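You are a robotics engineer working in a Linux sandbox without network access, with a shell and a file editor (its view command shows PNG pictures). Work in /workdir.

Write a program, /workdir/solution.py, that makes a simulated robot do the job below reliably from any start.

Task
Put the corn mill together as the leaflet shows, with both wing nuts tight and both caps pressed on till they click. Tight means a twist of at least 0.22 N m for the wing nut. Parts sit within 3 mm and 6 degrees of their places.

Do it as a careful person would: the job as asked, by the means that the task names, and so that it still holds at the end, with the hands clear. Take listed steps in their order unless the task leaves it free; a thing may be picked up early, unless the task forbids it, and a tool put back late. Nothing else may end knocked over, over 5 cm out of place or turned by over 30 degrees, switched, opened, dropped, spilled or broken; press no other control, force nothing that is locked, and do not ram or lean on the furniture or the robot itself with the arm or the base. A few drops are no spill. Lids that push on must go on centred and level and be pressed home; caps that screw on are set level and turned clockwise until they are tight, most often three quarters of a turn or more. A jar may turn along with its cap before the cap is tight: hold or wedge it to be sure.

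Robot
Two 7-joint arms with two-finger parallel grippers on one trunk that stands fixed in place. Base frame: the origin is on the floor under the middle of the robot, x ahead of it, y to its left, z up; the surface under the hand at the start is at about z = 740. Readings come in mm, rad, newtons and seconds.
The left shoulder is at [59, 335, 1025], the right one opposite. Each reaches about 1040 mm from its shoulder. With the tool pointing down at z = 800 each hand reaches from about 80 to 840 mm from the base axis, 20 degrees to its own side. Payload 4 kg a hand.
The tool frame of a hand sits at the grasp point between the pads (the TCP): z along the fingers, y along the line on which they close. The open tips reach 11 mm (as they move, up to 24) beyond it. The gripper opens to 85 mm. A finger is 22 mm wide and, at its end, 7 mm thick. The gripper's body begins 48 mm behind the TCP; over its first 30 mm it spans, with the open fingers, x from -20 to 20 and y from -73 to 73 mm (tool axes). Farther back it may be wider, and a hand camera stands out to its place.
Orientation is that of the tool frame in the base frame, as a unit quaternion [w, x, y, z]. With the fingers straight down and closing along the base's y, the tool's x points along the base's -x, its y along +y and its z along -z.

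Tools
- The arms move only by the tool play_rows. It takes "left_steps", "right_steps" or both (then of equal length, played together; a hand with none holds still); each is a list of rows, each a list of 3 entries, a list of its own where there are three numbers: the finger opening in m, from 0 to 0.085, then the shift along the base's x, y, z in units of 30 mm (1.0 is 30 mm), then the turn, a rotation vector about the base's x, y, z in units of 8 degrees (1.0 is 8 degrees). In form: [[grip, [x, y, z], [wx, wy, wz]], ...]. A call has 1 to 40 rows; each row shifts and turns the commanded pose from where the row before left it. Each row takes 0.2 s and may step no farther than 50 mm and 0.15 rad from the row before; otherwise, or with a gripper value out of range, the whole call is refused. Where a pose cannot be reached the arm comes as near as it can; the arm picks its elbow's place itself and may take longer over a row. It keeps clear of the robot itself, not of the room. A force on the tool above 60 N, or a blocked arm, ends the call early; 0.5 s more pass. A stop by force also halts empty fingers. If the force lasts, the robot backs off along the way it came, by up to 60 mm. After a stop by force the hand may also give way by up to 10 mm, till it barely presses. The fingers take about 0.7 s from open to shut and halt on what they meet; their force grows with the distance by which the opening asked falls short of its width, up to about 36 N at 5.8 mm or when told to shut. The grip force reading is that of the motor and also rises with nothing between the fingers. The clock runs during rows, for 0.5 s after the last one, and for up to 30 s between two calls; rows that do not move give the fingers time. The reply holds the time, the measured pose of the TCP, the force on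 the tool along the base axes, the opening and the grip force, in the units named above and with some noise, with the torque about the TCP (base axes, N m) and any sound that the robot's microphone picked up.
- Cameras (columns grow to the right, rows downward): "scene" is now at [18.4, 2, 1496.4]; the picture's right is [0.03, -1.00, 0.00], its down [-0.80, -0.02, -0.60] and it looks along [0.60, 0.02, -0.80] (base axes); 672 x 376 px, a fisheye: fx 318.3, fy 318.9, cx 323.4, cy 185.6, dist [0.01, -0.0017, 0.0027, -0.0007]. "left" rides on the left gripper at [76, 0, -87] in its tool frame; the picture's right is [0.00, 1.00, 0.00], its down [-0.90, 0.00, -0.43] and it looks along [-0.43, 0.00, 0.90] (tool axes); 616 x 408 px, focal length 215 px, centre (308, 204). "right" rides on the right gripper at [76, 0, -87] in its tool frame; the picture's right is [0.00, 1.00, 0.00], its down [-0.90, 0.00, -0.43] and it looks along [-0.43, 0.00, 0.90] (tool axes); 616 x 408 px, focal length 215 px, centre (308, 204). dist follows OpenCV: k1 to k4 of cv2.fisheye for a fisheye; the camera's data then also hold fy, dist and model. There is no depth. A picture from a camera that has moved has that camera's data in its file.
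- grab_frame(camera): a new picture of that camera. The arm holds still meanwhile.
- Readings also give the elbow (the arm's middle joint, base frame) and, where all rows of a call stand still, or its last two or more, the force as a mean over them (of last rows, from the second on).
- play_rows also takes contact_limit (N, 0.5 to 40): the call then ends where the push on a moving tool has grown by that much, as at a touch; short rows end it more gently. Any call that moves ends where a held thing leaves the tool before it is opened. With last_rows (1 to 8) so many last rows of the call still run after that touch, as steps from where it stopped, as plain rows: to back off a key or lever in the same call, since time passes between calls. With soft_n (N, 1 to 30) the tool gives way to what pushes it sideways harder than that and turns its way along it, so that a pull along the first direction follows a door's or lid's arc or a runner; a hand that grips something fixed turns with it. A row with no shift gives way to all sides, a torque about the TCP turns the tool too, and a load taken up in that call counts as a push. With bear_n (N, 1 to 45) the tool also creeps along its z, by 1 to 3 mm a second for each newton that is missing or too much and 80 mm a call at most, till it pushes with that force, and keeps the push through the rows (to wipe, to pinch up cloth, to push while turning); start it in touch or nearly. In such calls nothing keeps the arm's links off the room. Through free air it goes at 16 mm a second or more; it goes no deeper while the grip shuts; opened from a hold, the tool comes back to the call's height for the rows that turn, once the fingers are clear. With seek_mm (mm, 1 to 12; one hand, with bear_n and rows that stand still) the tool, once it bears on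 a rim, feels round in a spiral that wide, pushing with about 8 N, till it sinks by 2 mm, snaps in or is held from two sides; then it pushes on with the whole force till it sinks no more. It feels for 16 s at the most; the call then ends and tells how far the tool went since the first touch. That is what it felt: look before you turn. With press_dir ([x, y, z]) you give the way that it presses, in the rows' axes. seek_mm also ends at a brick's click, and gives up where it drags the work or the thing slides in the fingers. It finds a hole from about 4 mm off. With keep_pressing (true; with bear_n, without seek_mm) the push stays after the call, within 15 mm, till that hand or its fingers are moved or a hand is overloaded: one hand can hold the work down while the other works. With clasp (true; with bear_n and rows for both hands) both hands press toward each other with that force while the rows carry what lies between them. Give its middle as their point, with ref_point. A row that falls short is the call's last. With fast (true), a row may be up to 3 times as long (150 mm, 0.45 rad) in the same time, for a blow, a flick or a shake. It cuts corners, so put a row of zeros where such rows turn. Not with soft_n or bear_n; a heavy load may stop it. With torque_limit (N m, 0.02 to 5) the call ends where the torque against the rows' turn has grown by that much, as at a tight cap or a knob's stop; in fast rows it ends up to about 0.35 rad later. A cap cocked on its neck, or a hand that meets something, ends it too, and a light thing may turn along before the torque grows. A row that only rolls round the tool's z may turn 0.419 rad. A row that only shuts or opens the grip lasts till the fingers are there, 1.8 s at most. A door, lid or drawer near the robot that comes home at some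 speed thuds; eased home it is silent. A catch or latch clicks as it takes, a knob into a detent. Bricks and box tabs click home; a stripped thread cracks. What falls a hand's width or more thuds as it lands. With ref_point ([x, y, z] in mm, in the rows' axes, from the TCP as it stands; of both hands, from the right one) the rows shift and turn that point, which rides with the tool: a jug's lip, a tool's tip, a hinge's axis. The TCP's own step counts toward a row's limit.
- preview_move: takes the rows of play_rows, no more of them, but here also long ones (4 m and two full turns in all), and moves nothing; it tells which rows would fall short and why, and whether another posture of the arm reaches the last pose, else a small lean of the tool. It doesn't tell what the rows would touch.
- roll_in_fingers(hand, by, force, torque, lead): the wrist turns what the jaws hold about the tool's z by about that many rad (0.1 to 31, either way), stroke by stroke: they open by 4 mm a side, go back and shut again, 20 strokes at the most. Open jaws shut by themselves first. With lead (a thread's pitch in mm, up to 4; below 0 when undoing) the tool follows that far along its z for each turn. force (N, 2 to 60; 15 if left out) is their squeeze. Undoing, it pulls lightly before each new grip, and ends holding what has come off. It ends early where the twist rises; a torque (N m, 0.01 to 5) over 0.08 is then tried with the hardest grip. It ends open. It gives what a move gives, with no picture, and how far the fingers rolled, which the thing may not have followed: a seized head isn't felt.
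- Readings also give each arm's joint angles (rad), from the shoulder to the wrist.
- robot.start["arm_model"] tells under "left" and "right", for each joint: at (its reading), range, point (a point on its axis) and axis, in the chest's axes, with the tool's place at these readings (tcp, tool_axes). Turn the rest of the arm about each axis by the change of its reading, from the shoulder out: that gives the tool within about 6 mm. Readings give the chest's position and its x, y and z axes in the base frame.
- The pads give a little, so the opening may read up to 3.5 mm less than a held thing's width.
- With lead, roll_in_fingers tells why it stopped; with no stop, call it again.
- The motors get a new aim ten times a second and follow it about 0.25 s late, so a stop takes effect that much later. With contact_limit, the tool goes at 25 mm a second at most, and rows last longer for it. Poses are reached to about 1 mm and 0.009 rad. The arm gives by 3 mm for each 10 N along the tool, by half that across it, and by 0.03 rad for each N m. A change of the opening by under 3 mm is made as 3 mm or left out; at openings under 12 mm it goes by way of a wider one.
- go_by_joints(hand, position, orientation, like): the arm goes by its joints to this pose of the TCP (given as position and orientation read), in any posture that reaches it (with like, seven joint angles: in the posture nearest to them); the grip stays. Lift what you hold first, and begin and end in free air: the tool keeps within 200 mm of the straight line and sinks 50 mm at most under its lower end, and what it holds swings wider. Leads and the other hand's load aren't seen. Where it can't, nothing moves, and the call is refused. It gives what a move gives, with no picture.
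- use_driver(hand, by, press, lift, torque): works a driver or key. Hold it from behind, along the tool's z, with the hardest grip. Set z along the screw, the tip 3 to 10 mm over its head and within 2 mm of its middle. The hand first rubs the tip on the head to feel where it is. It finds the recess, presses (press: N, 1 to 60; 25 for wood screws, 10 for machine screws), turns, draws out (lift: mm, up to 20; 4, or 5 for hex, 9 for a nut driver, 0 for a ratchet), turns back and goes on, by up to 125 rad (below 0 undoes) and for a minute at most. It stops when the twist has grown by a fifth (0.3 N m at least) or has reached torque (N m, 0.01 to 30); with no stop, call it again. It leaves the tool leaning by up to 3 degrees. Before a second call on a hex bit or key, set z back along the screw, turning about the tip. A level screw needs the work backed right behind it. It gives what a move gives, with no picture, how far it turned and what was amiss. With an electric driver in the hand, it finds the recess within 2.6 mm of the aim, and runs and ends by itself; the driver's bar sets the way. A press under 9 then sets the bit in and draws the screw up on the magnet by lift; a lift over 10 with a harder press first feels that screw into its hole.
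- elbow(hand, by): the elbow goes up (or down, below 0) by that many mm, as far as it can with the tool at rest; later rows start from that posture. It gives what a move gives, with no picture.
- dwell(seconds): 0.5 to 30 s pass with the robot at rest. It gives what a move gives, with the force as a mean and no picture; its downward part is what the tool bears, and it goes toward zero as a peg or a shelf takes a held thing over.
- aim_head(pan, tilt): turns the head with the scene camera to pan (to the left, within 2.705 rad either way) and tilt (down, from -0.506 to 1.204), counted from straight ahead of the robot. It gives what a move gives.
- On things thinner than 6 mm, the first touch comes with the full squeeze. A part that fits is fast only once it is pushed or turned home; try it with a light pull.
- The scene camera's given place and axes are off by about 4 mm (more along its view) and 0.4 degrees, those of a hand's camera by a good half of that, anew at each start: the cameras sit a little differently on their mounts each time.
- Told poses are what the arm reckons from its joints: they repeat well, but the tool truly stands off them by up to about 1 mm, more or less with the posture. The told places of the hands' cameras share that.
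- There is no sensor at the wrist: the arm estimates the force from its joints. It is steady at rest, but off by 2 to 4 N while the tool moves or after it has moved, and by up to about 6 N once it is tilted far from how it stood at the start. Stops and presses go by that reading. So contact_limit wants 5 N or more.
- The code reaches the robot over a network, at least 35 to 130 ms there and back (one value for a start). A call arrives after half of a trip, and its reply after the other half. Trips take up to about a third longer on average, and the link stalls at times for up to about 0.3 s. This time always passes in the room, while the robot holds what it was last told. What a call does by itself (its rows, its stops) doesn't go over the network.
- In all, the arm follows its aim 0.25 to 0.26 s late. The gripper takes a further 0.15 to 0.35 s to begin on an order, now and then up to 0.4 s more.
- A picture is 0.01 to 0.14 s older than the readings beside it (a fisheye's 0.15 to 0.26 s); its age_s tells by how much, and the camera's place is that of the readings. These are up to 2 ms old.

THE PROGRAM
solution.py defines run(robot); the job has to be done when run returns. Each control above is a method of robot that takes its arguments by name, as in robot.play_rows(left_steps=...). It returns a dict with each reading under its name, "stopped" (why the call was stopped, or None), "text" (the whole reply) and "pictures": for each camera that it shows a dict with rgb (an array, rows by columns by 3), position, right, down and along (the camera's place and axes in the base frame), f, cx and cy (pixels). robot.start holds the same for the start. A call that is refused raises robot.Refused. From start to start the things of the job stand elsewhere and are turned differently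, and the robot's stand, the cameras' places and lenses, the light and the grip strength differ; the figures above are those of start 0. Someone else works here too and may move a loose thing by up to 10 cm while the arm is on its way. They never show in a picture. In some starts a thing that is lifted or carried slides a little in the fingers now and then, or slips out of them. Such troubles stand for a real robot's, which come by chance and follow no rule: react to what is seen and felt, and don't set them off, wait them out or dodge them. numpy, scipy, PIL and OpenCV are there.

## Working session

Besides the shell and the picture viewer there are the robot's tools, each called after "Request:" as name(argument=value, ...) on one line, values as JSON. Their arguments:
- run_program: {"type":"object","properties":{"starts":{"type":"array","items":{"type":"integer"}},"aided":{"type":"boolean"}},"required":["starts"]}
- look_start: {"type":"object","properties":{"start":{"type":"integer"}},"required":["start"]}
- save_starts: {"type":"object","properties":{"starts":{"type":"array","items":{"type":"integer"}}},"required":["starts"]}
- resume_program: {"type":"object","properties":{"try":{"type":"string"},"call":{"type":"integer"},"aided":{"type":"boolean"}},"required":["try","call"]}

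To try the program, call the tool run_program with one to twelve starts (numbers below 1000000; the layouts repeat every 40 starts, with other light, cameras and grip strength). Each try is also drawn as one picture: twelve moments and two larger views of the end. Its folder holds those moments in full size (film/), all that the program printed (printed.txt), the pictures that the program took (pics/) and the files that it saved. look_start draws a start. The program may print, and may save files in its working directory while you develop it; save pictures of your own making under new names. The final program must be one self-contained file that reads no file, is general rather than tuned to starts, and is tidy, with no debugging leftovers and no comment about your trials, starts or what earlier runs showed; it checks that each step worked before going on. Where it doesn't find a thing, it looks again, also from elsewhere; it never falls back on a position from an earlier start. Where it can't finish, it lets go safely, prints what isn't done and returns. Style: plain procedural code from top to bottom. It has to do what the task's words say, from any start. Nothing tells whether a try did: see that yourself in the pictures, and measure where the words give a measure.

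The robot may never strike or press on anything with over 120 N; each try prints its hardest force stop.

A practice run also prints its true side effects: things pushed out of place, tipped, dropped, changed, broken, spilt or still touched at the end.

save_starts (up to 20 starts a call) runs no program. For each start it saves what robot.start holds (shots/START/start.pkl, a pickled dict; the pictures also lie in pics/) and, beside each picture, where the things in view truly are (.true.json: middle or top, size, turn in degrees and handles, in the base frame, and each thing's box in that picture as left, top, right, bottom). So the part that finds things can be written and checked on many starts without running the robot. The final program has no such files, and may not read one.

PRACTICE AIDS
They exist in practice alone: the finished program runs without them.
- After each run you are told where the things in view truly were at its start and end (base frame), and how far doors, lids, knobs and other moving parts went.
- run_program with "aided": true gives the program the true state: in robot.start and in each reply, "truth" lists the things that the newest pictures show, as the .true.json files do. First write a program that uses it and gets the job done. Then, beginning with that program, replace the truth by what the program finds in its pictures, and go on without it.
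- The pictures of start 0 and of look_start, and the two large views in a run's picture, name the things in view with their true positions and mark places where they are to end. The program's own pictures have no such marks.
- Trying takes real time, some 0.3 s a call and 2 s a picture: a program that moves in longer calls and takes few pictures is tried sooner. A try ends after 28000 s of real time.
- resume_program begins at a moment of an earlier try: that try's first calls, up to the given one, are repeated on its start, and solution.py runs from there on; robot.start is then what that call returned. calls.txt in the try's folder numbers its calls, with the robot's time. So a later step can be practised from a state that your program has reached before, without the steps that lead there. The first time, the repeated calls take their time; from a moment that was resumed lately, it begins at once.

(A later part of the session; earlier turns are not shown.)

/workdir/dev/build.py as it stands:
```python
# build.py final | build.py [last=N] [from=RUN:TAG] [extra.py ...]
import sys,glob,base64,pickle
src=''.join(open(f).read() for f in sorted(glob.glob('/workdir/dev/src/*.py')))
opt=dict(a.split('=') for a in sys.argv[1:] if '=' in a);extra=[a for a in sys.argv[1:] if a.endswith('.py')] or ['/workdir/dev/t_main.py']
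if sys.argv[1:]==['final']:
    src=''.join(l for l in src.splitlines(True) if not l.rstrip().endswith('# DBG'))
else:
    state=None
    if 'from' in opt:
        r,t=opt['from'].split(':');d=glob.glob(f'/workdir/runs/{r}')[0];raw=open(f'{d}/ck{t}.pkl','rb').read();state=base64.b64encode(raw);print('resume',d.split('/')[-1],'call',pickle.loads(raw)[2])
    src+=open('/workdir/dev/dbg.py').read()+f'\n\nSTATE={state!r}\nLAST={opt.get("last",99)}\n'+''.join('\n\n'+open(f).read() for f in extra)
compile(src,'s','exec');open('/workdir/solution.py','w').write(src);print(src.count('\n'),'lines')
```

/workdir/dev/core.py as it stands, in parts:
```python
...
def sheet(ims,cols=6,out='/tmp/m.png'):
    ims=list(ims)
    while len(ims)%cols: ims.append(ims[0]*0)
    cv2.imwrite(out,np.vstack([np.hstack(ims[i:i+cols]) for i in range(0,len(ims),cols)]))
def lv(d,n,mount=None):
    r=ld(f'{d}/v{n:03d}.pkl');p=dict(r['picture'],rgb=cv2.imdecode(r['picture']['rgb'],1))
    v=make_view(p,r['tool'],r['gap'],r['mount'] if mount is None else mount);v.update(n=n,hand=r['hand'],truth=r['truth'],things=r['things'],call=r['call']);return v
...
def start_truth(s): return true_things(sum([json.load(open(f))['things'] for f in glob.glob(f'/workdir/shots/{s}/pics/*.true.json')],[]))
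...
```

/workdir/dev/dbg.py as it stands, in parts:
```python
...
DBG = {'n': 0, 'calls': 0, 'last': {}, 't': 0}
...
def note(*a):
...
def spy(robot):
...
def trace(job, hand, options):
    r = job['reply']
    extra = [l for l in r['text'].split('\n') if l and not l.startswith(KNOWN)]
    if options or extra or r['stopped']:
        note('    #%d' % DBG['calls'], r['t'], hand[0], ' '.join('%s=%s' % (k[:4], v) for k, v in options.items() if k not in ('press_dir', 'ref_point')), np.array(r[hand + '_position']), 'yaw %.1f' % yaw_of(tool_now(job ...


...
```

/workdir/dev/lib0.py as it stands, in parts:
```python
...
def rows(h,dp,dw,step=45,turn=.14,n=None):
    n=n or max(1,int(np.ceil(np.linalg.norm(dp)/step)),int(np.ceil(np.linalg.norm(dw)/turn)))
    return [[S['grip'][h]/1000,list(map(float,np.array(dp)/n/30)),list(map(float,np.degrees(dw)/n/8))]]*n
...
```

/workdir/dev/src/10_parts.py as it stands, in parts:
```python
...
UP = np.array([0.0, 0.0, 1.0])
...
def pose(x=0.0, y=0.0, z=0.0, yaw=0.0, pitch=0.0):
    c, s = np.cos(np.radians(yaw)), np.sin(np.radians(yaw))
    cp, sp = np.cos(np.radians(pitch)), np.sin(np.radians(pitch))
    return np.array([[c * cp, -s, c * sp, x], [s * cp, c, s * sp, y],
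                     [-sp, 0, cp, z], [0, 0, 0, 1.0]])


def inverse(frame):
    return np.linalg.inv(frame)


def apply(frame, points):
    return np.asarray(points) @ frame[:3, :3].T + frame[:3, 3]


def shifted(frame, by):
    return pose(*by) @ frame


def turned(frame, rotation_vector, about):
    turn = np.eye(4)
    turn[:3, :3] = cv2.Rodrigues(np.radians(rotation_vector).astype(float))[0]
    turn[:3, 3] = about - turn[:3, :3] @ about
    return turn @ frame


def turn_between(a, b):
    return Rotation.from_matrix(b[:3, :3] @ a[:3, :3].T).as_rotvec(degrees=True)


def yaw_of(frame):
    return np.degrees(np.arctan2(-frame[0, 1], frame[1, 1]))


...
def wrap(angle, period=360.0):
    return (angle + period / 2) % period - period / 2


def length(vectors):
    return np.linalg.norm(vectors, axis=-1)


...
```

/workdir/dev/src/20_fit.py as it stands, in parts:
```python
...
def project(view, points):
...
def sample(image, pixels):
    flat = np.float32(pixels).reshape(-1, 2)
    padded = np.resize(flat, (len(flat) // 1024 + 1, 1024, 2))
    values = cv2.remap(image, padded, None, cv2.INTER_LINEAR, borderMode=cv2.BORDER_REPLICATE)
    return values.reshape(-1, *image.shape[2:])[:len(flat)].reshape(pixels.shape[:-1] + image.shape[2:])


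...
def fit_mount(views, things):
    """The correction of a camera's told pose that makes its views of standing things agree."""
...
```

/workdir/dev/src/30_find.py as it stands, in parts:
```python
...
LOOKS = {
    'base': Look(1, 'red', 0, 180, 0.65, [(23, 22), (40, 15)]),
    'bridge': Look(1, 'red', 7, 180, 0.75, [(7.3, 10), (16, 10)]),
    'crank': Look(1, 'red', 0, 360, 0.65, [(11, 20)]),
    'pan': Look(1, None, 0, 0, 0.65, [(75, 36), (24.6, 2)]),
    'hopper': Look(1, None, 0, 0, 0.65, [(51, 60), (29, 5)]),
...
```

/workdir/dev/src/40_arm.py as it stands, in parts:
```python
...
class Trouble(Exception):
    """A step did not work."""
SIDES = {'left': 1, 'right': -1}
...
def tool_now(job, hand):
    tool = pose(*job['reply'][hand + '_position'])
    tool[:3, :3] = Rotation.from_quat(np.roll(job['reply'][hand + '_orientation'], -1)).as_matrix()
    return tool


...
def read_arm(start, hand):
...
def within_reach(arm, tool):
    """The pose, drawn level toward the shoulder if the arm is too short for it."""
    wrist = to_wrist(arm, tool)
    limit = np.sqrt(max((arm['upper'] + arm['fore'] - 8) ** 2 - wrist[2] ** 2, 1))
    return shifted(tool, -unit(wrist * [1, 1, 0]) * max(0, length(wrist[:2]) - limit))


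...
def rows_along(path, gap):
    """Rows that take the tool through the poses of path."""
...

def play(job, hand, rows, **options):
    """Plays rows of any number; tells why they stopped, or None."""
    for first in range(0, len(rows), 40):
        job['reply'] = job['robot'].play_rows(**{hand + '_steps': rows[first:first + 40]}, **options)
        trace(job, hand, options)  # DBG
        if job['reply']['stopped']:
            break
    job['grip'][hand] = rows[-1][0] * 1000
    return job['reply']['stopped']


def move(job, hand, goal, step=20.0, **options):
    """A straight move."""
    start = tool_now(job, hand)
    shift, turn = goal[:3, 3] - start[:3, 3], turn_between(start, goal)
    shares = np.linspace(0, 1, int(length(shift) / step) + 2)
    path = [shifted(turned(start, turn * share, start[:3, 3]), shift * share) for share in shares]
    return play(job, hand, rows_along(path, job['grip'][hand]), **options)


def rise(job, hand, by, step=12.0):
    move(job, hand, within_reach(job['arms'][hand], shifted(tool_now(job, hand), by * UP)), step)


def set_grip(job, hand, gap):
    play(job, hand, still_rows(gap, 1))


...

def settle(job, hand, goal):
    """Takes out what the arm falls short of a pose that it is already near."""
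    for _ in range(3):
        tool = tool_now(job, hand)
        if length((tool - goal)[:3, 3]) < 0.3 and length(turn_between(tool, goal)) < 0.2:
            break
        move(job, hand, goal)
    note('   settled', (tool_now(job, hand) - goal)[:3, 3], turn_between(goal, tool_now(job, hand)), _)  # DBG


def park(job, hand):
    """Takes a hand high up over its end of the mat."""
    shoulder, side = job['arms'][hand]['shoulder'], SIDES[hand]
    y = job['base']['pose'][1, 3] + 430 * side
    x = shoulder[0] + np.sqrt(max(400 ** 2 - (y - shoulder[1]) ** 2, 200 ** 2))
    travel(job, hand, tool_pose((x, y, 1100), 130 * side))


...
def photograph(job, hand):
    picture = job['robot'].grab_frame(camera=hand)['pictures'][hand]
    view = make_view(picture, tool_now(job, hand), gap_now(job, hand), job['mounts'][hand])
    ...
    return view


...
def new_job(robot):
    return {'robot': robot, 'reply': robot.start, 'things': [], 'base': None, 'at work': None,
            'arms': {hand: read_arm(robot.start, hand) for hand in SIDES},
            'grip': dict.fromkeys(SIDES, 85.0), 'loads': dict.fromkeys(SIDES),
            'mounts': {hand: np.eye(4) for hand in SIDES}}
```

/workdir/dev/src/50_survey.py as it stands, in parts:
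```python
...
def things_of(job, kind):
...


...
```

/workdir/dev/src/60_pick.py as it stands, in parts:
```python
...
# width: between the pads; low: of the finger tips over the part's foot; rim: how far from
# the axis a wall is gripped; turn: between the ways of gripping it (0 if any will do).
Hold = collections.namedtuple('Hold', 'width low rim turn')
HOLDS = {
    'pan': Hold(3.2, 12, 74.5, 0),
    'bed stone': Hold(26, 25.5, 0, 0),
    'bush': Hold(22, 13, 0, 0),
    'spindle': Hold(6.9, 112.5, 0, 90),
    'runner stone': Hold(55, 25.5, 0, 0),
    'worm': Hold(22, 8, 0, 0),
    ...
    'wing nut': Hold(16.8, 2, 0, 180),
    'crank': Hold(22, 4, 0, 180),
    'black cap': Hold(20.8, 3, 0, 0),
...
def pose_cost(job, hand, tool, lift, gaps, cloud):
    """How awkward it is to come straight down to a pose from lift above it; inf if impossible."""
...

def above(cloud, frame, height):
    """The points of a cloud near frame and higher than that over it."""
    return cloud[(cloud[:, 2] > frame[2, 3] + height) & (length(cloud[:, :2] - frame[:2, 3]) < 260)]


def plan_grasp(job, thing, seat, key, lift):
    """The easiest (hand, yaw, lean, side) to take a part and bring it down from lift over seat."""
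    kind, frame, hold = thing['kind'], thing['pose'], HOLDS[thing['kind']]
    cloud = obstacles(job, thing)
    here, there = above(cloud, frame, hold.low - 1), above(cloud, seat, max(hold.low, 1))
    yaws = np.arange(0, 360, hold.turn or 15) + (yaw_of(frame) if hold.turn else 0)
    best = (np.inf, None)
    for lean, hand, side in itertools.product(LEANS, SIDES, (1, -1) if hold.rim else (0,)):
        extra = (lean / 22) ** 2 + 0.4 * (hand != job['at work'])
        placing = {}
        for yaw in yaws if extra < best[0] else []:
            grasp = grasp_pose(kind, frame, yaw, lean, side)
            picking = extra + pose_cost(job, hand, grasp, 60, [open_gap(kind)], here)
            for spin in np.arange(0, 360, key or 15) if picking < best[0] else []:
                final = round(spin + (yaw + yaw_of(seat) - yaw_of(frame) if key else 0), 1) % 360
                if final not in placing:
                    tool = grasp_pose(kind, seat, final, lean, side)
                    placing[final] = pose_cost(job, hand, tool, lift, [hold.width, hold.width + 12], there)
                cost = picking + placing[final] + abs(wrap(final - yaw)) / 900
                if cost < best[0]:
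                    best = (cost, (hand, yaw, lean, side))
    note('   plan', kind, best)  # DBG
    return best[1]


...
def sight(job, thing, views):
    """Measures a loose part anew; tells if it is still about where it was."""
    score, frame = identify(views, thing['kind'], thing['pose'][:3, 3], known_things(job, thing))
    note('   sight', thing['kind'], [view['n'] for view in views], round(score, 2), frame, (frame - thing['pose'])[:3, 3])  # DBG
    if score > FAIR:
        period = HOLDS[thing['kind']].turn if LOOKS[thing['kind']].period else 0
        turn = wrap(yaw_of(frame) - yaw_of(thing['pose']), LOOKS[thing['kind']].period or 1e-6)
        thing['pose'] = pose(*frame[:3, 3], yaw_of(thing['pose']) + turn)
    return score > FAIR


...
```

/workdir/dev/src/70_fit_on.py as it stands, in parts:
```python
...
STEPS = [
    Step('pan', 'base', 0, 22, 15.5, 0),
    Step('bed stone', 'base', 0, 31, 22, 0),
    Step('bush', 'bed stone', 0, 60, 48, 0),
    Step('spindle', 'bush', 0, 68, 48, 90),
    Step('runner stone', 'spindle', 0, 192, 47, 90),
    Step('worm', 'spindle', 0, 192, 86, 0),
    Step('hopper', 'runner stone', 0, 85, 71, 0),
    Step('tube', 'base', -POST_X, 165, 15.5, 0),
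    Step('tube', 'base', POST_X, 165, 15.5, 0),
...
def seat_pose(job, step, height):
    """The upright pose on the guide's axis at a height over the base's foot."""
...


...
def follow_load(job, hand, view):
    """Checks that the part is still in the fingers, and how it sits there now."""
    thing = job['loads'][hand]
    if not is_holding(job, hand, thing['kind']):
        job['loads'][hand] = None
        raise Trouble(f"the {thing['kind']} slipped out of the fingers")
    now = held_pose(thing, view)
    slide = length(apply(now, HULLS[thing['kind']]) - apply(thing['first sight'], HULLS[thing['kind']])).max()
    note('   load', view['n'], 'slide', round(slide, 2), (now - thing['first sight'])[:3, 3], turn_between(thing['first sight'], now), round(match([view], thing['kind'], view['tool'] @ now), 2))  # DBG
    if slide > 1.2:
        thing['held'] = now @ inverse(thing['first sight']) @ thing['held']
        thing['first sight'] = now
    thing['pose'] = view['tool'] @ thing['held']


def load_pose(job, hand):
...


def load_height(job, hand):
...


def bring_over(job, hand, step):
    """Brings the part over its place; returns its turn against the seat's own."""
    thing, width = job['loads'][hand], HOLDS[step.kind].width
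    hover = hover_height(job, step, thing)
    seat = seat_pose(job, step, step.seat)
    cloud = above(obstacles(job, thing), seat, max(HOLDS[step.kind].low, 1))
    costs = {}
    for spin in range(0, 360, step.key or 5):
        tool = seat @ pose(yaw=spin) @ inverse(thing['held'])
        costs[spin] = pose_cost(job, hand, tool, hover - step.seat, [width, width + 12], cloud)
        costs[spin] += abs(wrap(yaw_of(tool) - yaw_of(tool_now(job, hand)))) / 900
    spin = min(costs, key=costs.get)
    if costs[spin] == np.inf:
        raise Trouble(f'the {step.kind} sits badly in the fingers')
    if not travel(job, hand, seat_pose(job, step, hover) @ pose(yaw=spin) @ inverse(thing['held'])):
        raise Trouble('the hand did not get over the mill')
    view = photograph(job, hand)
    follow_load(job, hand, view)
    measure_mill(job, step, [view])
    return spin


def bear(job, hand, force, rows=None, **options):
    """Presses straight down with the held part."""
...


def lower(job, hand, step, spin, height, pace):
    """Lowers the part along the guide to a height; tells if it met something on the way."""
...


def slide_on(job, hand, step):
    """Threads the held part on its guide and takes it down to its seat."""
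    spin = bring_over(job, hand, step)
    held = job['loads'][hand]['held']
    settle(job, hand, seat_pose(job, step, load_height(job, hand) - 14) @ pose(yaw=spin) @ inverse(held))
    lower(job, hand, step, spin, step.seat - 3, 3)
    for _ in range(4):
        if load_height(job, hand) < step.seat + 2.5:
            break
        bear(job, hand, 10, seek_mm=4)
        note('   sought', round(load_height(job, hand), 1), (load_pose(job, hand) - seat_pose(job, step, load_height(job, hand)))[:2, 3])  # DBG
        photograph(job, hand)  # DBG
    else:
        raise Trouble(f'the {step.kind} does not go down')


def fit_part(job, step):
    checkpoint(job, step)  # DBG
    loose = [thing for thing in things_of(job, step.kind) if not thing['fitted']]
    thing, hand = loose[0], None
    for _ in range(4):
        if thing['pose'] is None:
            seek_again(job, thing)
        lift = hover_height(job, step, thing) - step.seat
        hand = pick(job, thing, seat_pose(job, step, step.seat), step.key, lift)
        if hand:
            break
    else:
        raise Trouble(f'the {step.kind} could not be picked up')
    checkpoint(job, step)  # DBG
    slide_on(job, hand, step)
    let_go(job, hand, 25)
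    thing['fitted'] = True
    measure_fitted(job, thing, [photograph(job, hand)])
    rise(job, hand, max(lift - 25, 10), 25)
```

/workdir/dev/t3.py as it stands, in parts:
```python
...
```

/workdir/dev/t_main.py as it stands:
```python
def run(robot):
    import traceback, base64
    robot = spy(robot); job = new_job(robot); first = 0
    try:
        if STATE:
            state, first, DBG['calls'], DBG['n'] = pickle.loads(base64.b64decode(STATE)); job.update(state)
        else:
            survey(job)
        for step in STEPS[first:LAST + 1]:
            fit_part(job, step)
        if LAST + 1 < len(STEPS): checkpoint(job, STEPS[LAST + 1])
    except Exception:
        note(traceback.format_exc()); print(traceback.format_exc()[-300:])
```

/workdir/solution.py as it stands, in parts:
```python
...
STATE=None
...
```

View /workdir/runs/008_start1/film.png

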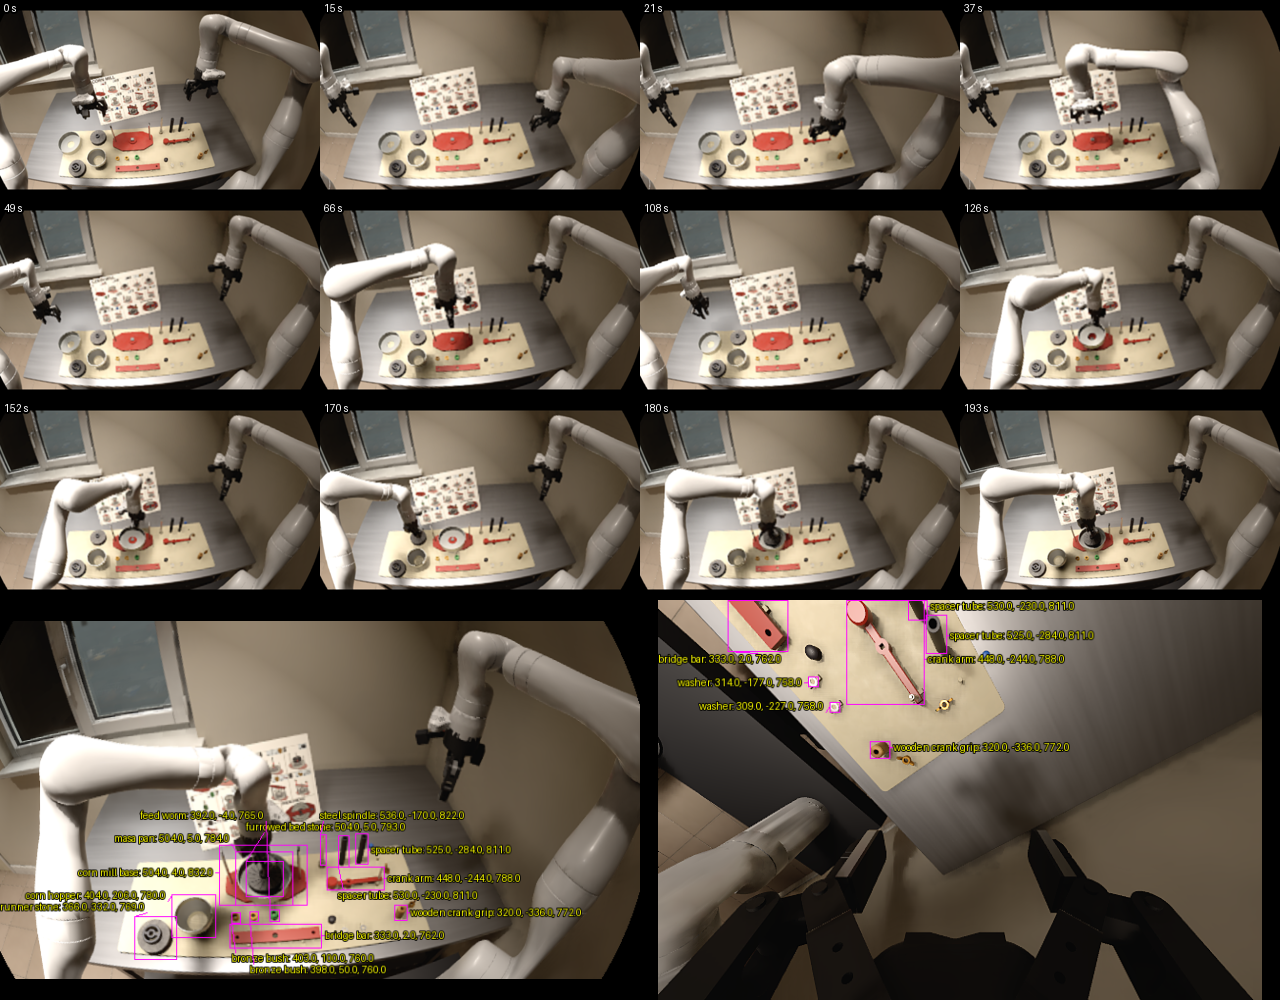

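```bash
cd /workdir/dev; export OMP_NUM_THREADS=1; cat > t_small.py <<'E'
def run(robot):
    import base64
    robot = spy(robot); job = new_job(robot)
    state, first, DBG['calls'], DBG['n'] = pickle.loads(base64.b64decode(STATE)); job.update(state)
    h='left';g=job['grip'][h]
    rise(job,h,60);t0=tool_now(job,h);cmd=np.zeros(3)
    def rep(tag):
        t=tool_now(job,h);note(tag,'cmd',cmd.copy(),'err',(t-t0)[:3,3]-cmd,turn_between(t0,t),np.array(job['reply'][h+'_force']))
    def go(ds,tag,**k):
        nonlocal cmd
        play(job,h,[[g/1000,(np.array(d)/30).tolist(),[0,0,0]] for d in ds],**k);cmd+=np.sum(ds,0);rep(tag)
    go([[0,0,0]]*3,'still');go([[0,0,0]]*10,'still')
    for d in [.3]*4+[-.3]*6: go([[d,0,0]],'x')
    go([[0,0,0]]*10,'still')
    for d in [.4]*3+[-.4]*4: go([[0,d,0]],'y')
    go([[0,0,0]]*10,'still')
    for i in range(5): go([[0,0,-3]],'z')
    go([[0,0,0]]*10,'still')
    for d in (.5,.5,-.5,-.5): go([[d,d,-3]],'xz')
    go([[0,0,10]]*3,'up');go([[0,0,0]]*10,'still')
    go([[0,0,-3]]*10,'down');go([[0,0,0]]*10,'still')
    go([[10,0,0]]*2,'x20');go([[0,0,0]]*10,'still')
    go([[-10,0,0]]*2,'x-20');go([[0,0,0]]*10,'still')
E
python3 build.py from=008_start1:2 t_small.py; python3 -c "
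from t3 import *
for s in (4,6,8,19):
    d=f'/workdir/runs/007_start{s}';T=start_truth(s)
    for n0 in (2,10):
        print(s,[fit_mount([lv(d,n) for n in range(n0,n0+8)],[t for t in T if t[0] in K])[0][:3,3] for K in (['base'],['base','tube','pan','bridge','hopper','bed stone','runner stone'])])
"
```

```text
resume 008_start1 call 82
1364 lines
4 [array([-0.03,  0.33, -2.78]), array([-0.16,  0.34, -2.95])]
4 [array([ 2.77, -1.8 ,  6.29]), array([ 2.69, -2.01,  6.18])]
6 [array([ 1.13,  2.58, -0.15]), array([0.99, 2.75, 0.  ])]
6 [array([ 2.66, -0.13, -1.43]), array([ 2.41, -0.22, -1.44])]
8 [array([-1.01, -0.  ,  0.9 ]), array([-0.93, -0.08,  0.63])]
8 [array([ 1.37, -2.83,  0.49]), array([ 1.15, -2.77,  0.35])]
19 [array([ 1.33,  0.07, -1.29]), array([ 1.04,  0.04, -0.74])]
19 [array([ 0.23,  0.53, -4.72]), array([ 0.04,  0.14, -4.69])]
```

Request:
resume_program(try="008_start1", call=82, aided=true)

```text
start 1: the program ran to its end; ended at 244 s after 40 calls; force stops 0; side effects: none; picture: runs/009_start1/film.png
truly, at the start (base frame, mm): corn mill base middle [504.0, 4.0, 832.0], turned -96.0 degrees; masa pan middle [536.0, 395.0, 768.0], turned 77.0 degrees; furrowed bed stone middle [559.0, 210.0, 769.0], turned -60.0 degrees; bronze bush middle [403.0, 100.0, 760.0], turned -96.0 degrees; bronze bush middle [398.0, 50.0, 760.0], turned -96.0 degrees; steel spindle middle [536.0, -170.0, 822.0], turned -96.0 degrees; runner stone middle [366.0, 332.0, 769.0], turned 81.0 degrees; feed worm middle [392.0, -4.0, 765.0], turned -96.0 degrees; corn hopper middle [404.0, 206.0, 780.0], turned -96.0 degrees; spacer tube middle [530.0, -230.0, 811.0], turned -96.0 degrees; spacer tube middle [525.0, -284.0, 811.0], turned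 -96.0 degrees; bridge bar middle [333.0, 2.0, 762.0], turned -96.0 degrees; washer middle [314.0, -177.0, 758.0], turned -96.0 degrees; washer middle [309.0, -227.0, 758.0], turned -96.0 degrees; crank arm middle [448.0, -244.0, 788.0], turned -96.0 degrees; wooden crank grip middle [320.0, -336.0, 772.0], turned 177.0 degrees
truly, at the end (base frame, mm): corn mill base middle [504.0, 4.0, 832.0], turned -96.0 degrees; masa pan middle [504.0, 5.0, 784.0], turned 78.0 degrees; furrowed bed stone middle [504.0, 5.0, 793.0], turned -94.0 degrees; bronze bush middle [403.0, 100.0, 760.0], turned -96.0 degrees; bronze bush middle [398.0, 50.0, 760.0], turned -96.0 degrees; steel spindle middle [536.0, -170.0, 822.0], turned -96.0 degrees; runner stone middle [366.0, 332.0, 769.0], turned 81.0 degrees; feed worm middle [392.0, -4.0, 765.0], turned -96.0 degrees; corn hopper middle [404.0, 206.0, 780.0], turned -96.0 degrees; spacer tube middle [530.0, -230.0, 811.0], turned -96.0 degrees; spacer tube middle [525.0, -284.0, 811.0], turned -96.0 degrees; bridge bar middle [333.0, 2.0, 762.0], turned -96.0 degrees; washer middle [314.0, -177.0, 758.0], turned -96.0 degrees; washer middle [309.0, -227.0, 758.0], turned -96.0 degrees; crank arm middle [448.0, -244.0, 788.0], turned -96.0 degrees; wooden crank grip middle [320.0, -336.0, 772.0], turned 177.0 degrees
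```

```bash
cd /workdir; cat $(ls -d runs/* | tail -1)/log.txt
```

```text
still cmd [0. 0. 0.] err [ 0. 0.1 -0.1] [0. 0. 0.] [-0.4 1.8 -1. ]
still cmd [0. 0. 0.] err [ 0. 0.1 -0.1] [0. 0. 0.] [-0.4 1.8 -1. ]
x cmd [0.3 0. 0. ] err [-0.3 0.1 -0.1] [0. 0. 0.] [-0.4 1.8 -1. ]
x cmd [0.6 0. 0. ] err [-0.2 -0.1 0.2] [0. 0. 0.] [-0.2 1.5 -1. ]
x cmd [0.9 0. 0. ] err [-0.3 -0.1 -0.2] [0. 0. 0.] [-0.6 1.7 -1.2]
x cmd [1.2 0. 0. ] err [-0.6 -0.1 -0.1] [0. 0. 0.] [-0.7 1.7 -1.2]
x cmd [0.9 0. 0. ] err [-0.3 -0.1 -0.1] [0. 0. 0.] [-0.6 1.6 -1.3]
x cmd [0.6 0. 0. ] err [ 0. -0.1 -0.1] [0. 0. 0.] [-0.6 1.6 -1.3]
x cmd [0.3 0. 0. ] err [-0.9 -0.1 -0.1] [0. 0. 0.] [-0.6 2.1 -1.5]
x cmd [-0. 0. 0.] err [-0.6 -0.1 -0.1] [0. 0. 0.] [-0.6 2.2 -1.5]
x cmd [-0.3 0. 0. ] err [-0.3 -0.1 -0.1] [0. 0. 0.] [-0.6 2.1 -1.5]
x cmd [-0.6 0. 0. ] err [ 0. -0.1 -0.1] [0. 0. 0.] [-0.6 2.2 -1.5]
still cmd [-0.6 0. 0. ] err [ 0. -0.1 -0.1] [0. 0. 0.] [-0.6 2.1 -1.6]
y cmd [-0.6 0.4 0. ] err [ 0. -0.5 -0.1] [0. 0. 0.] [-0.6 2.1 -1.5]
y cmd [-0.6 0.8 0. ] err [-0.4 0.3 0.1] [0. 0. 0.] [-0.6 1.4 -0.9]
y cmd [-0.6 1.2 0. ] err [-0.5 -0.1 -0.1] [0. 0. 0.] [-0.6 1.4 -1. ]
y cmd [-0.6 0.8 0. ] err [-0.5 0.3 -0.1] [0. 0. 0.] [-0.6 1.4 -0.9]
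y cmd [-0.6 0.4 0. ] err [-0.5 0.7 -0.1] [0. 0. 0.] [-0.6 1.4 -0.9]
y cmd [-0.6 0. 0. ] err [-0.8 0.2 -0.1] [0. 0. 0.] [-0.2 3. -1.1]
y cmd [-0.6 -0.4 0. ] err [-0.8 0.6 -0.1] [0. 0. 0.] [-0.2 3.1 -1. ]
still cmd [-0.6 -0.4 0. ] err [-0.3 0.4 0.2] [0. 0. 0.] [-0.9 2.6 -0.7]
z cmd [-0.6 -0.4 -3. ] err [ 0.2 -0. -0.4] [0. 0. 0.] [-1.1 2.4 -0.6]
z cmd [-0.6 -0.4 -6. ] err [ 0.2 -0.1 -0.2] [0. 0. 0.] [0.2 1.6 0.3]
z cmd [-0.6 -0.4 -9. ] err [-0.1 -0.2 -0.6] [0. 0. 0.] [-0.3 1.8 0.6]
z cmd [ -0.6 -0.4 -12. ] err [-0.2 -0. 0.6] [0. 0. 0.] [0.4 1.1 0.6]
z cmd [ -0.6 -0.4 -15. ] err [-0.1 -0.2 0.1] [0. 0. 0.] [-1.2 1.5 0.4]
still cmd [ -0.6 -0.4 -15. ] err [-0.2 -0. 0.1] [0. 0. 0.] [-1.4 1.5 0.3]
xz cmd [ -0.1 0.1 -18. ] err [-0.1 0.6 0.1] [0. 0. 0.] [-0.6 2.9 0.5]
xz cmd [ 0.4 0.6 -21. ] err [-0.7 -0.1 0.2] [0. 0. 0.] [-0.1 2.4 0.9]
xz cmd [ -0.1 0.1 -24. ] err [-0.3 0.6 0. ] [0. 0. 0.] [-0.4 3. -0.6]
xz cmd [ -0.6 -0.4 -27. ] err [ 0.1 0.1 -0.1] [0. 0. 0.] [-0.2 2.8 -1.5]
up cmd [-0.6 -0.4 3. ] err [-0.5 0.1 0.6] [0. 0. 0.] [-1.1 2.2 -2.7]
still cmd [-0.6 -0.4 3. ] err [-0.4 0.1 0.3] [0. 0. 0.] [-1. 2.3 -2.7]
down cmd [ -0.6 -0.4 -27. ] err [-0.3 0.1 -0.8] [0.16 0.04 0. ] [-0.2 3.6 -0.9]
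still cmd [ -0.6 -0.4 -27. ] err [-0.2 0.2 -0.2] [-0. -0. 0.1] [-0.2 3.6 -0.8]
x20 cmd [ 19.4 -0.4 -27. ] err [-0.4 0.7 0.4] [0.12 0.2 0.1 ] [-2. 1.8 0.6]
still cmd [ 19.4 -0.4 -27. ] err [-0.6 0.6 0.7] [-0. -0. 0.1] [-2. 1.9 0.5]
x-20 cmd [ -0.6 -0.4 -27. ] err [-0.1 0.4 0.9] [-0.06 -0.1 0.1 ] [0.5 3.5 0. ]
still cmd [ -0.6 -0.4 -27. ] err [-0.1 0.2 0.2] [-0. -0. 0.1] [ 0.3 3.3 -0.1]
```

```bash
cd /workdir/dev; export OMP_NUM_THREADS=1; python3 - <<'E'
p='src/40_arm.py';s=open(p).read()
i=s.index('def play(');j=s.index('def set_grip')
s=s[:i]+'''def between(a, b, share):
    return shifted(turned(a, turn_between(a, b) * share, a[:3, 3]), (b - a)[:3, 3] * share)


def play(job, hand, rows, **options):
    """Plays rows of any number; tells why they stopped, or None.

    The arm comes to rest a little off its aim, differently each time, so moves
    begin from the aim, which the readings correct only in part.
    """
    for first in range(0, len(rows), 40):
        job['reply'] = job['robot'].play_rows(**{hand + '_steps': rows[first:first + 40]}, **options)
        trace(job, hand, options)  # DBG
        if job['reply']['stopped']:
            break
    aim, tool = job['aims'][hand], tool_now(job, hand)
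    for _, shift, turn in rows:
        aim = shifted(turned(aim, 8 * np.array(turn), aim[:3, 3]), 30 * np.array(shift))
    off = length((tool - aim)[:3, 3]) > 2.5 or length(turn_between(aim, tool)) > 1
    job['aims'][hand] = between(aim, tool, 1 if off or 'bear_n' in options or job['reply']['stopped'] else 0.3)
    job['grip'][hand] = rows[-1][0] * 1000
    return job['reply']['stopped']


def move(job, hand, goal, pace=20.0, **options):
    """A straight move of pace mm a row."""
    start = job['aims'][hand]
    shares = np.linspace(0, 1, int(length((goal - start)[:3, 3]) / pace) + 2)
    path = [between(start, goal, share) for share in shares]
    return play(job, hand, rows_along(path, job['grip'][hand]), **options)


def rise(job, hand, by, pace=12.0):
    move(job, hand, within_reach(job['arms'][hand], shifted(job['aims'][hand], by * UP)), pace)


'''+s[j:]
s=s.replace("        start = tool_now(job, hand)\n        roll =","        start = job['aims'][hand]\n        roll =")
i=s.index('def settle');j=s.index('def park');s=s[:i]+s[j:]
s=s.replace('''    return {'robot': robot, 'reply': robot.start, 'things': [], 'base': None, 'at work': None,
            'arms': {hand: read_arm(robot.start, hand) for hand in SIDES},
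            'grip': dict.fromkeys(SIDES, 85.0), 'loads': dict.fromkeys(SIDES),
            'mounts': {hand: np.eye(4) for hand in SIDES}}''','''    job = {'robot': robot, 'reply': robot.start, 'things': [], 'base': None, 'at work': None,
           'arms': {hand: read_arm(robot.start, hand) for hand in SIDES},
           'grip': dict.fromkeys(SIDES, 85.0), 'loads': dict.fromkeys(SIDES),
           'mounts': {hand: np.eye(4) for hand in SIDES}}
    job['aims'] = {hand: tool_now(job, hand) for hand in SIDES}
    return job''')
open(p,'w').write(s)
for p in ('src/60_pick.py','src/70_fit_on.py'):
    s=open(p).read().replace('settle(job','move(job').replace("'base', 0, 22, 15.5, 0)","'base', 0, 24, 16, 0)").replace("31, 22, 0)","32, 24, 0)").replace("60, 48, 0","62, 50, 0").replace("68, 48, 90","70, 50, 90");open(p,'w').write(s)
E
cat > t_x.py <<'E'
def run(robot):
    import base64
    robot = spy(robot); job = new_job(robot)
    state, first, DBG['calls'], DBG['n'] = pickle.loads(base64.b64decode(STATE)); job.update(state)
    h='left';step=STEPS[1]
    spin=bring_over(job,h,step);held=job['loads'][h]['held']
    for off in ((0,0),(1,0),(-1,0),(0,1),(0,-1),(-2,0),(0,2)):
        P=lambda z,a: shifted(seat_pose(job,step,z)@pose(yaw=spin+a)@inverse(held),(*off,0))
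        move(job,h,P(36,-20));move(job,h,P(28,-20),2,contact_limit=6)
        bear(job,h,8,[[0,[0,0,0],[0,0,2/8]]]*20,torque_limit=.2)
        note('OFF',off,load_height(job,h),(load_pose(job,h)-seat_pose(job,step,24))[:2,3])
        rise(job,h,14)
E
python3 build.py from=008_start1:1h t_x.py; python3 -c "
from core import *
ims=[]
for n in (25,26):
    v=lv('/workdir/runs/008_start1',n);f=pose(558.1,210.2,773.5,-60)
    x,y=np.mgrid[55:-55:-.25,55:-55:-.25];im=sample(v['rgb'],project(v,apply(f,np.dstack([x,y,x*0]))));ims.append(np.uint8(np.clip(im/np.percentile(im,85)*200,0,255))[:,:,::-1])
sheet(ims,2)"
```

```text
resume 008_start1 call 71
1357 lines
```

Request:
resume_program(try="008_start1", call=71, aided=true)

```text
start 1: the program ran to its end; ended at 234 s after 30 calls; force stops 0; side effects: mill bed is still touched; picture: runs/010_start1/film.png
truly, at the start (base frame, mm): corn mill base middle [504.0, 4.0, 832.0], turned -96.0 degrees; masa pan middle [536.0, 395.0, 768.0], turned 77.0 degrees; furrowed bed stone middle [559.0, 210.0, 769.0], turned -60.0 degrees; bronze bush middle [403.0, 100.0, 760.0], turned -96.0 degrees; bronze bush middle [398.0, 50.0, 760.0], turned -96.0 degrees; steel spindle middle [536.0, -170.0, 822.0], turned -96.0 degrees; runner stone middle [366.0, 332.0, 769.0], turned 81.0 degrees; feed worm middle [392.0, -4.0, 765.0], turned -96.0 degrees; corn hopper middle [404.0, 206.0, 780.0], turned -96.0 degrees; spacer tube middle [530.0, -230.0, 811.0], turned -96.0 degrees; spacer tube middle [525.0, -284.0, 811.0], turned -96.0 degrees; bridge bar middle [333.0, 2.0, 762.0], turned -96.0 degrees; washer middle [314.0, -177.0, 758.0], turned -96.0 degrees; washer middle [309.0, -227.0, 758.0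], turned -96.0 degrees; crank arm middle [448.0, -244.0, 788.0], turned -96.0 degrees; wooden crank grip middle [320.0, -336.0, 772.0], turned 177.0 degrees
truly, at the end (base frame, mm): corn mill base middle [504.0, 4.0, 832.0], turned -96.0 degrees; masa pan middle [504.0, 5.0, 784.0], turned 78.0 degrees; furrowed bed stone middle [504.0, 5.0, 808.0], turned -94.0 degrees; bronze bush middle [403.0, 100.0, 760.0], turned -96.0 degrees; bronze bush middle [398.0, 50.0, 760.0], turned -96.0 degrees; steel spindle middle [536.0, -170.0, 822.0], turned -96.0 degrees; runner stone middle [366.0, 332.0, 769.0], turned 81.0 degrees; feed worm middle [392.0, -4.0, 765.0], turned -96.0 degrees; corn hopper middle [404.0, 206.0, 780.0], turned -96.0 degrees; spacer tube middle [530.0, -230.0, 811.0], turned -96.0 degrees; spacer tube middle [525.0, -284.0, 811.0], turned -96.0 degrees; bridge bar middle [333.0, 2.0, 762.0], turned -96.0 degrees; washer middle [314.0, -177.0, 758.0], turned -96.0 degrees; washer middle [309.0, -227.0, 758.0], turned -96.0 degrees; crank arm middle [448.0, -244.0, 788.0], turned -96.0 degrees; wooden crank grip middle [320.0, -336.0, 772.0], turned 177.0 degrees
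```

```bash
cd /workdir; cut -c1-210 $(ls -d runs/* | tail -1)/log.txt | grep -v cont=
```

```text
   load 27 slide 0.69 [-0.04 -0.18 -0.28] [0.08 0.41 0. ] 0.48
   mill 27 [-0.94 -0.04] -0.18 0.78
    #76 182.4 l bear=8 torq=0.2 [503.3 6. 823.2] yaw 116.7 F [-0.6 2.6 -3.4] Tz 0.04 gap 26 | stopped in row 11 (left hand): the torque grew by the amount asked; the commanded pose is now the measured one
OFF (0 0) 23.7 [-0.29 -0. ]
    #80 189.1 l bear=8 torq=0.2 [503.6 6. 823.4] yaw 116.8 F [-1.2 1.1 -5.9] Tz 0.06 gap 26 | stopped in row 10 (left hand): the torque grew by the amount asked; the commanded pose is now the measured one
OFF (1 0) 23.91 [-0.23 -0.21]
    #84 195.9 l bear=8 torq=0.2 [502.9 5.7 822.9] yaw 118.7 F [ 0.2 2.5 -4.4] Tz 0.09 gap 26 | stopped in row 12 (left hand): the torque grew by the amount asked; the commanded pose is now the measured one
OFF (-1 0) 23.4 [-0.53 -0.5 ]
    #88 202.9 l bear=8 torq=0.2 [503.2 6.1 822.8] yaw 121.2 F [ 0. 2. -2.3] Tz 0.16 gap 26 | stopped in row 13 (left hand): the torque grew by the amount asked; the commanded pose is now the measured one
OFF (0 1) 23.31 [-0.28 -0.29]
    #92 211.6 l bear=8 torq=0.2 [504.5 4.3 822.6] yaw 133.1 F [-0.6 2.9 -3.4] Tz 0.21 gap 25.2 | stopped in row 19 (left hand): the torque grew by the amount asked; the commanded pose is now the measured one
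OFF (0 -1) 23.1 [ 1.46 -1.75]
    #96 222.9 l bear=8 torq=0.2 [503.7 4.7 822.8] yaw 133.3 F [ 0.6 2.6 -1.2] Tz 0.12 gap 25.2 | stopped in row 19 (left hand): the torque grew by the amount asked; the commanded pose is now the measured one
OFF (-2 0) 23.3 [ 0.85 -1.43]
    #100 233.1 l bear=8 torq=0.2 [503.7 5.5 822.8] yaw 133.3 F [-1.2 2.7 -1.7] Tz 0.11 gap 25.2 | stopped in row 19 (left hand): the torque grew by the amount asked; the commanded pose is now the measured one
OFF (0 2) 23.3 [ 0.46 -0.78]
```

View /tmp/m.png

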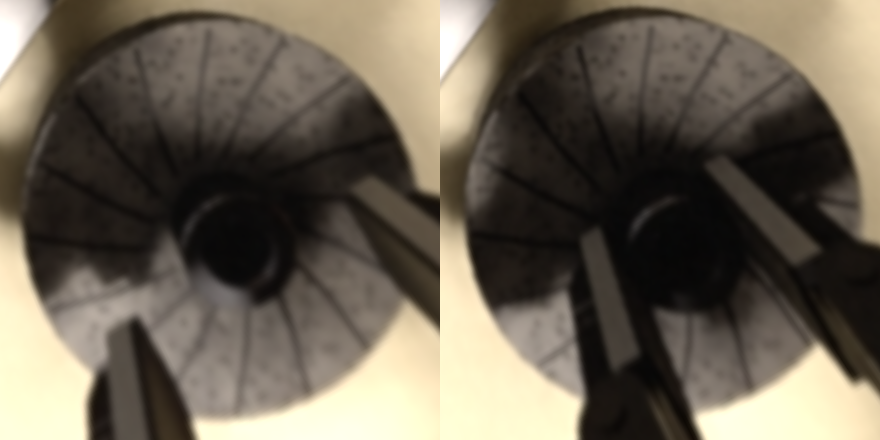

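```bash
cd /workdir/dev; export OMP_NUM_THREADS=1; python3 - <<'E'
p='src/60_pick.py';s=open(p).read()
s=s.replace('''def above(cloud''','''def seat_cost(job, hand, kind, tool, seat, lift, cloud):
    """Like pose_cost, with room to turn the part to and fro on its seat."""
    hold = HOLDS[kind]
    tools = [turned(tool, turn * UP, seat[:3, 3]) for turn in {-hold.swing, 0, hold.swing}]
    return max(pose_cost(job, hand, tool, lift, [hold.width, hold.width + 12], cloud) for tool in tools)


def above(cloud''')
s=s.replace("pose_cost(job, hand, tool, lift, [hold.width, hold.width + 12], there)","seat_cost(job, hand, kind, tool, seat, lift, there)")
s=s.replace("'width low rim turn')","'width low rim turn swing', defaults=(0, 0, 0))").replace("(0 if any will do).","(0 if any will do);\n# swing: how far it may have to be turned either way till its square fits.")
s=s.replace("Hold(26, 25.5, 0, 0)","Hold(26, 25.5, swing=50)").replace("Hold(55, 25.5, 0, 0)","Hold(55, 25.5, swing=14)").replace("Hold(22, 4, 0, 180)","Hold(22, 4, turn=180, swing=14)")
import re
s=re.sub(r"(Hold\([-\d.]+, [-\d.]+), 0, 0\)",r"\1)",s);s=re.sub(r"(Hold\([-\d.]+, [-\d.]+), 0, (\d+)\)",r"\1, turn=\2)",s);s=re.sub(r"(Hold\([-\d.]+, [-\d.]+), ([\d.]+), 0\)",r"\1, rim=\2)",s)
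s=s.replace("        period = HOLDS[thing['kind']].turn if LOOKS[thing['kind']].period else 0\n","")
open(p,'w').write(s)
p='src/70_fit_on.py';s=open(p).read()
s=s.replace("pose_cost(job, hand, tool, hover - step.seat, [width, width + 12], cloud)","seat_cost(job, hand, step.kind, tool, seat, hover - step.seat, cloud)").replace("thing, width = job['loads'][hand], HOLDS[step.kind].width","thing = job['loads'][hand]")
i=s.index('def slide_on');j=s.index('def fit_part')
s=s[:i]+'''def twist(job, hand, swing):
    """Turns the held part to and fro under a light push till its square drops in."""
    height = load_height(job, hand)
    start = yaw_of(job['aims'][hand])
    for end in (swing, -swing, 0):
        aim, middle = job['aims'][hand], load_pose(job, hand)[:3, 3]
        turn = wrap(start + end - yaw_of(aim))
        path = [turned(aim, part * UP, middle) for part in np.linspace(0, turn, min(int(abs(turn) / 2) + 2, 41))]
        bear(job, hand, 8, rows_along(path, job['grip'][hand]), torque_limit=0.15)
        if load_height(job, hand) < height - 4:
            return


def slide_on(job, hand, step):
    """Threads the held part on its guide and takes it down to its seat."""
    spin = bring_over(job, hand, step)
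    held = job['loads'][hand]['held']
    move(job, hand, seat_pose(job, step, load_height(job, hand) - 14) @ pose(yaw=spin) @ inverse(held))
    for _ in range(4):
        lower(job, hand, step, spin, step.seat - 3, 3)
        photograph(job, hand)  # DBG
        if load_height(job, hand) < step.seat + 2.5:
            return
        if HOLDS[step.kind].swing:
            twist(job, hand, HOLDS[step.kind].swing)
            if load_height(job, hand) < step.seat + 2.5:
                return
        bear(job, hand, 10, seek_mm=4)
        note('   sought', round(load_height(job, hand), 1), (load_pose(job, hand) - seat_pose(job, step, load_height(job, hand)))[:2, 3])  # DBG
        if load_height(job, hand) < step.seat + 2.5:
            return
    raise Trouble(f'the {step.kind} does not go down')


'''+s[j:]
s=s.replace("192, 47, 90","192, 49, 90").replace("192, 86, 0","192, 88, 0").replace("85, 71, 0","87, 73, 0").replace("165, 15.5","165, 16").replace(", 192,",", 194,")
open(p,'w').write(s)
p='src/50_survey.py';s=open(p).read()
s+='''    for washer, bridge in itertools.product(things_of(job, 'washer'), things_of(job, 'bridge')):
        if washer['pose'] is not None and bridge['pose'] is not None:
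            washer['pose'] = pose(*washer['pose'][:3, 3], yaw_of(bridge['pose']) + 90)
'''
open(p,'w').write(s)
s=open('t_main.py').read()
s=s.replace("        else:\n","""            for w in things_of(job,'washer'):
                if not w['fitted']: w['pose']=pose(*w['pose'][:3,3],yaw_of(job['base']['pose'])+90)
        else:
""");open('t_main.py','w').write(s)
E
python3 build.py from=008_start1:2 last=12; cat > lg <<'E'
#!/bin/bash
# lg [run] : short log
d=${1:-$(ls -d /workdir/runs/* | tail -1)}; [ -d "$d" ] || d=$(ls -d /workdir/runs/*$1 | tail -1)
grep -v -E "^   try|^found" $d/log.txt | sed -E 's/; the commanded pose.*//; s/stopped in row ([0-9]+) \((left|right) hand\)/STOP\1/; s/the force on the tool changed by as much as was asked/force/; s/the (left|right) tool went since the first touch/went/; s/ tilt 0.0//; s/ yaw -?0.0>/>/' | grep -v -E "cont=[0-9]+ .*\| $" | cut -c1-230
E
chmod +x lg
```

```text
resume 008_start1 call 82
1388 lines
```

Request:
resume_program(try="008_start1", call=82, aided=true)

```text
start 1: the program ran to its end; ended at 536 s after 174 calls; force stops 0; side effects: none; picture: runs/011_start1/film.png
truly, at the start (base frame, mm): corn mill base middle [504.0, 4.0, 832.0], turned -96.0 degrees; masa pan middle [536.0, 395.0, 768.0], turned 77.0 degrees; furrowed bed stone middle [559.0, 210.0, 769.0], turned -60.0 degrees; bronze bush middle [403.0, 100.0, 760.0], turned -96.0 degrees; bronze bush middle [398.0, 50.0, 760.0], turned -96.0 degrees; steel spindle middle [536.0, -170.0, 822.0], turned -96.0 degrees; runner stone middle [366.0, 332.0, 769.0], turned 81.0 degrees; feed worm middle [392.0, -4.0, 765.0], turned -96.0 degrees; corn hopper middle [404.0, 206.0, 780.0], turned -96.0 degrees; spacer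 tube middle [530.0, -230.0, 811.0], turned -96.0 degrees; spacer tube middle [525.0, -284.0, 811.0], turned -96.0 degrees; bridge bar middle [333.0, 2.0, 762.0], turned -96.0 degrees; washer middle [314.0, -177.0, 758.0], turned -96.0 degrees; washer middle [309.0, -227.0, 758.0], turned -96.0 degrees; crank arm middle [448.0, -244.0, 788.0], turned -96.0 degrees; wooden crank grip middle [320.0, -336.0, 772.0], turned 177.0 degrees
truly, at the end (base frame, mm): corn mill base middle [504.0, 4.0, 832.0], turned -96.0 degrees; masa pan middle [504.0, 5.0, 784.0], turned 78.0 degrees; furrowed bed stone middle [504.0, 5.0, 793.0], turned -94.0 degrees; bronze bush middle [403.0, 100.0, 760.0], turned -96.0 degrees; steel spindle middle [503.0, 6.0, 870.0], turned -96.0 degrees; runner stone middle [503.0, 6.0, 817.0], turned 174.0 degrees; feed worm middle [503.0, 6.0, 853.0], turned 83.0 degrees; corn hopper middle [502.0, 6.0, 852.0], turned -88.0 degrees; spacer tube middle [495.0, -93.0, 827.0], turned -101.0 degrees; spacer tube middle [514.0, 102.0, 827.0], turned -101.0 degrees; bridge bar middle [333.0, 2.0, 762.0], turned -96.0 degrees; washer middle [314.0, -177.0, 758.0], turned -96.0 degrees; washer middle [309.0, -227.0, 758.0], turned -96.0 degrees; crank arm middle [448.0, -244.0, 788.0], turned -96.0 degrees; wooden crank grip middle [320.0, -336.0, 772.0], turned 177.0 degrees; wing nut middle [340.0, -384.0, 760.0], turned -64.0 degrees
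Traceback (most recent call last):
  File "solution.py", line 1385, in run
    fit_part(job, step)
    ~~~~~~~~^^^^^^^^^^^
  File "solution.py", line 1306, in fit_part
    raise Trouble(f'the {step.kind} could not be picked up')
<run_path>.Trouble: the bridge could not be picked up
```

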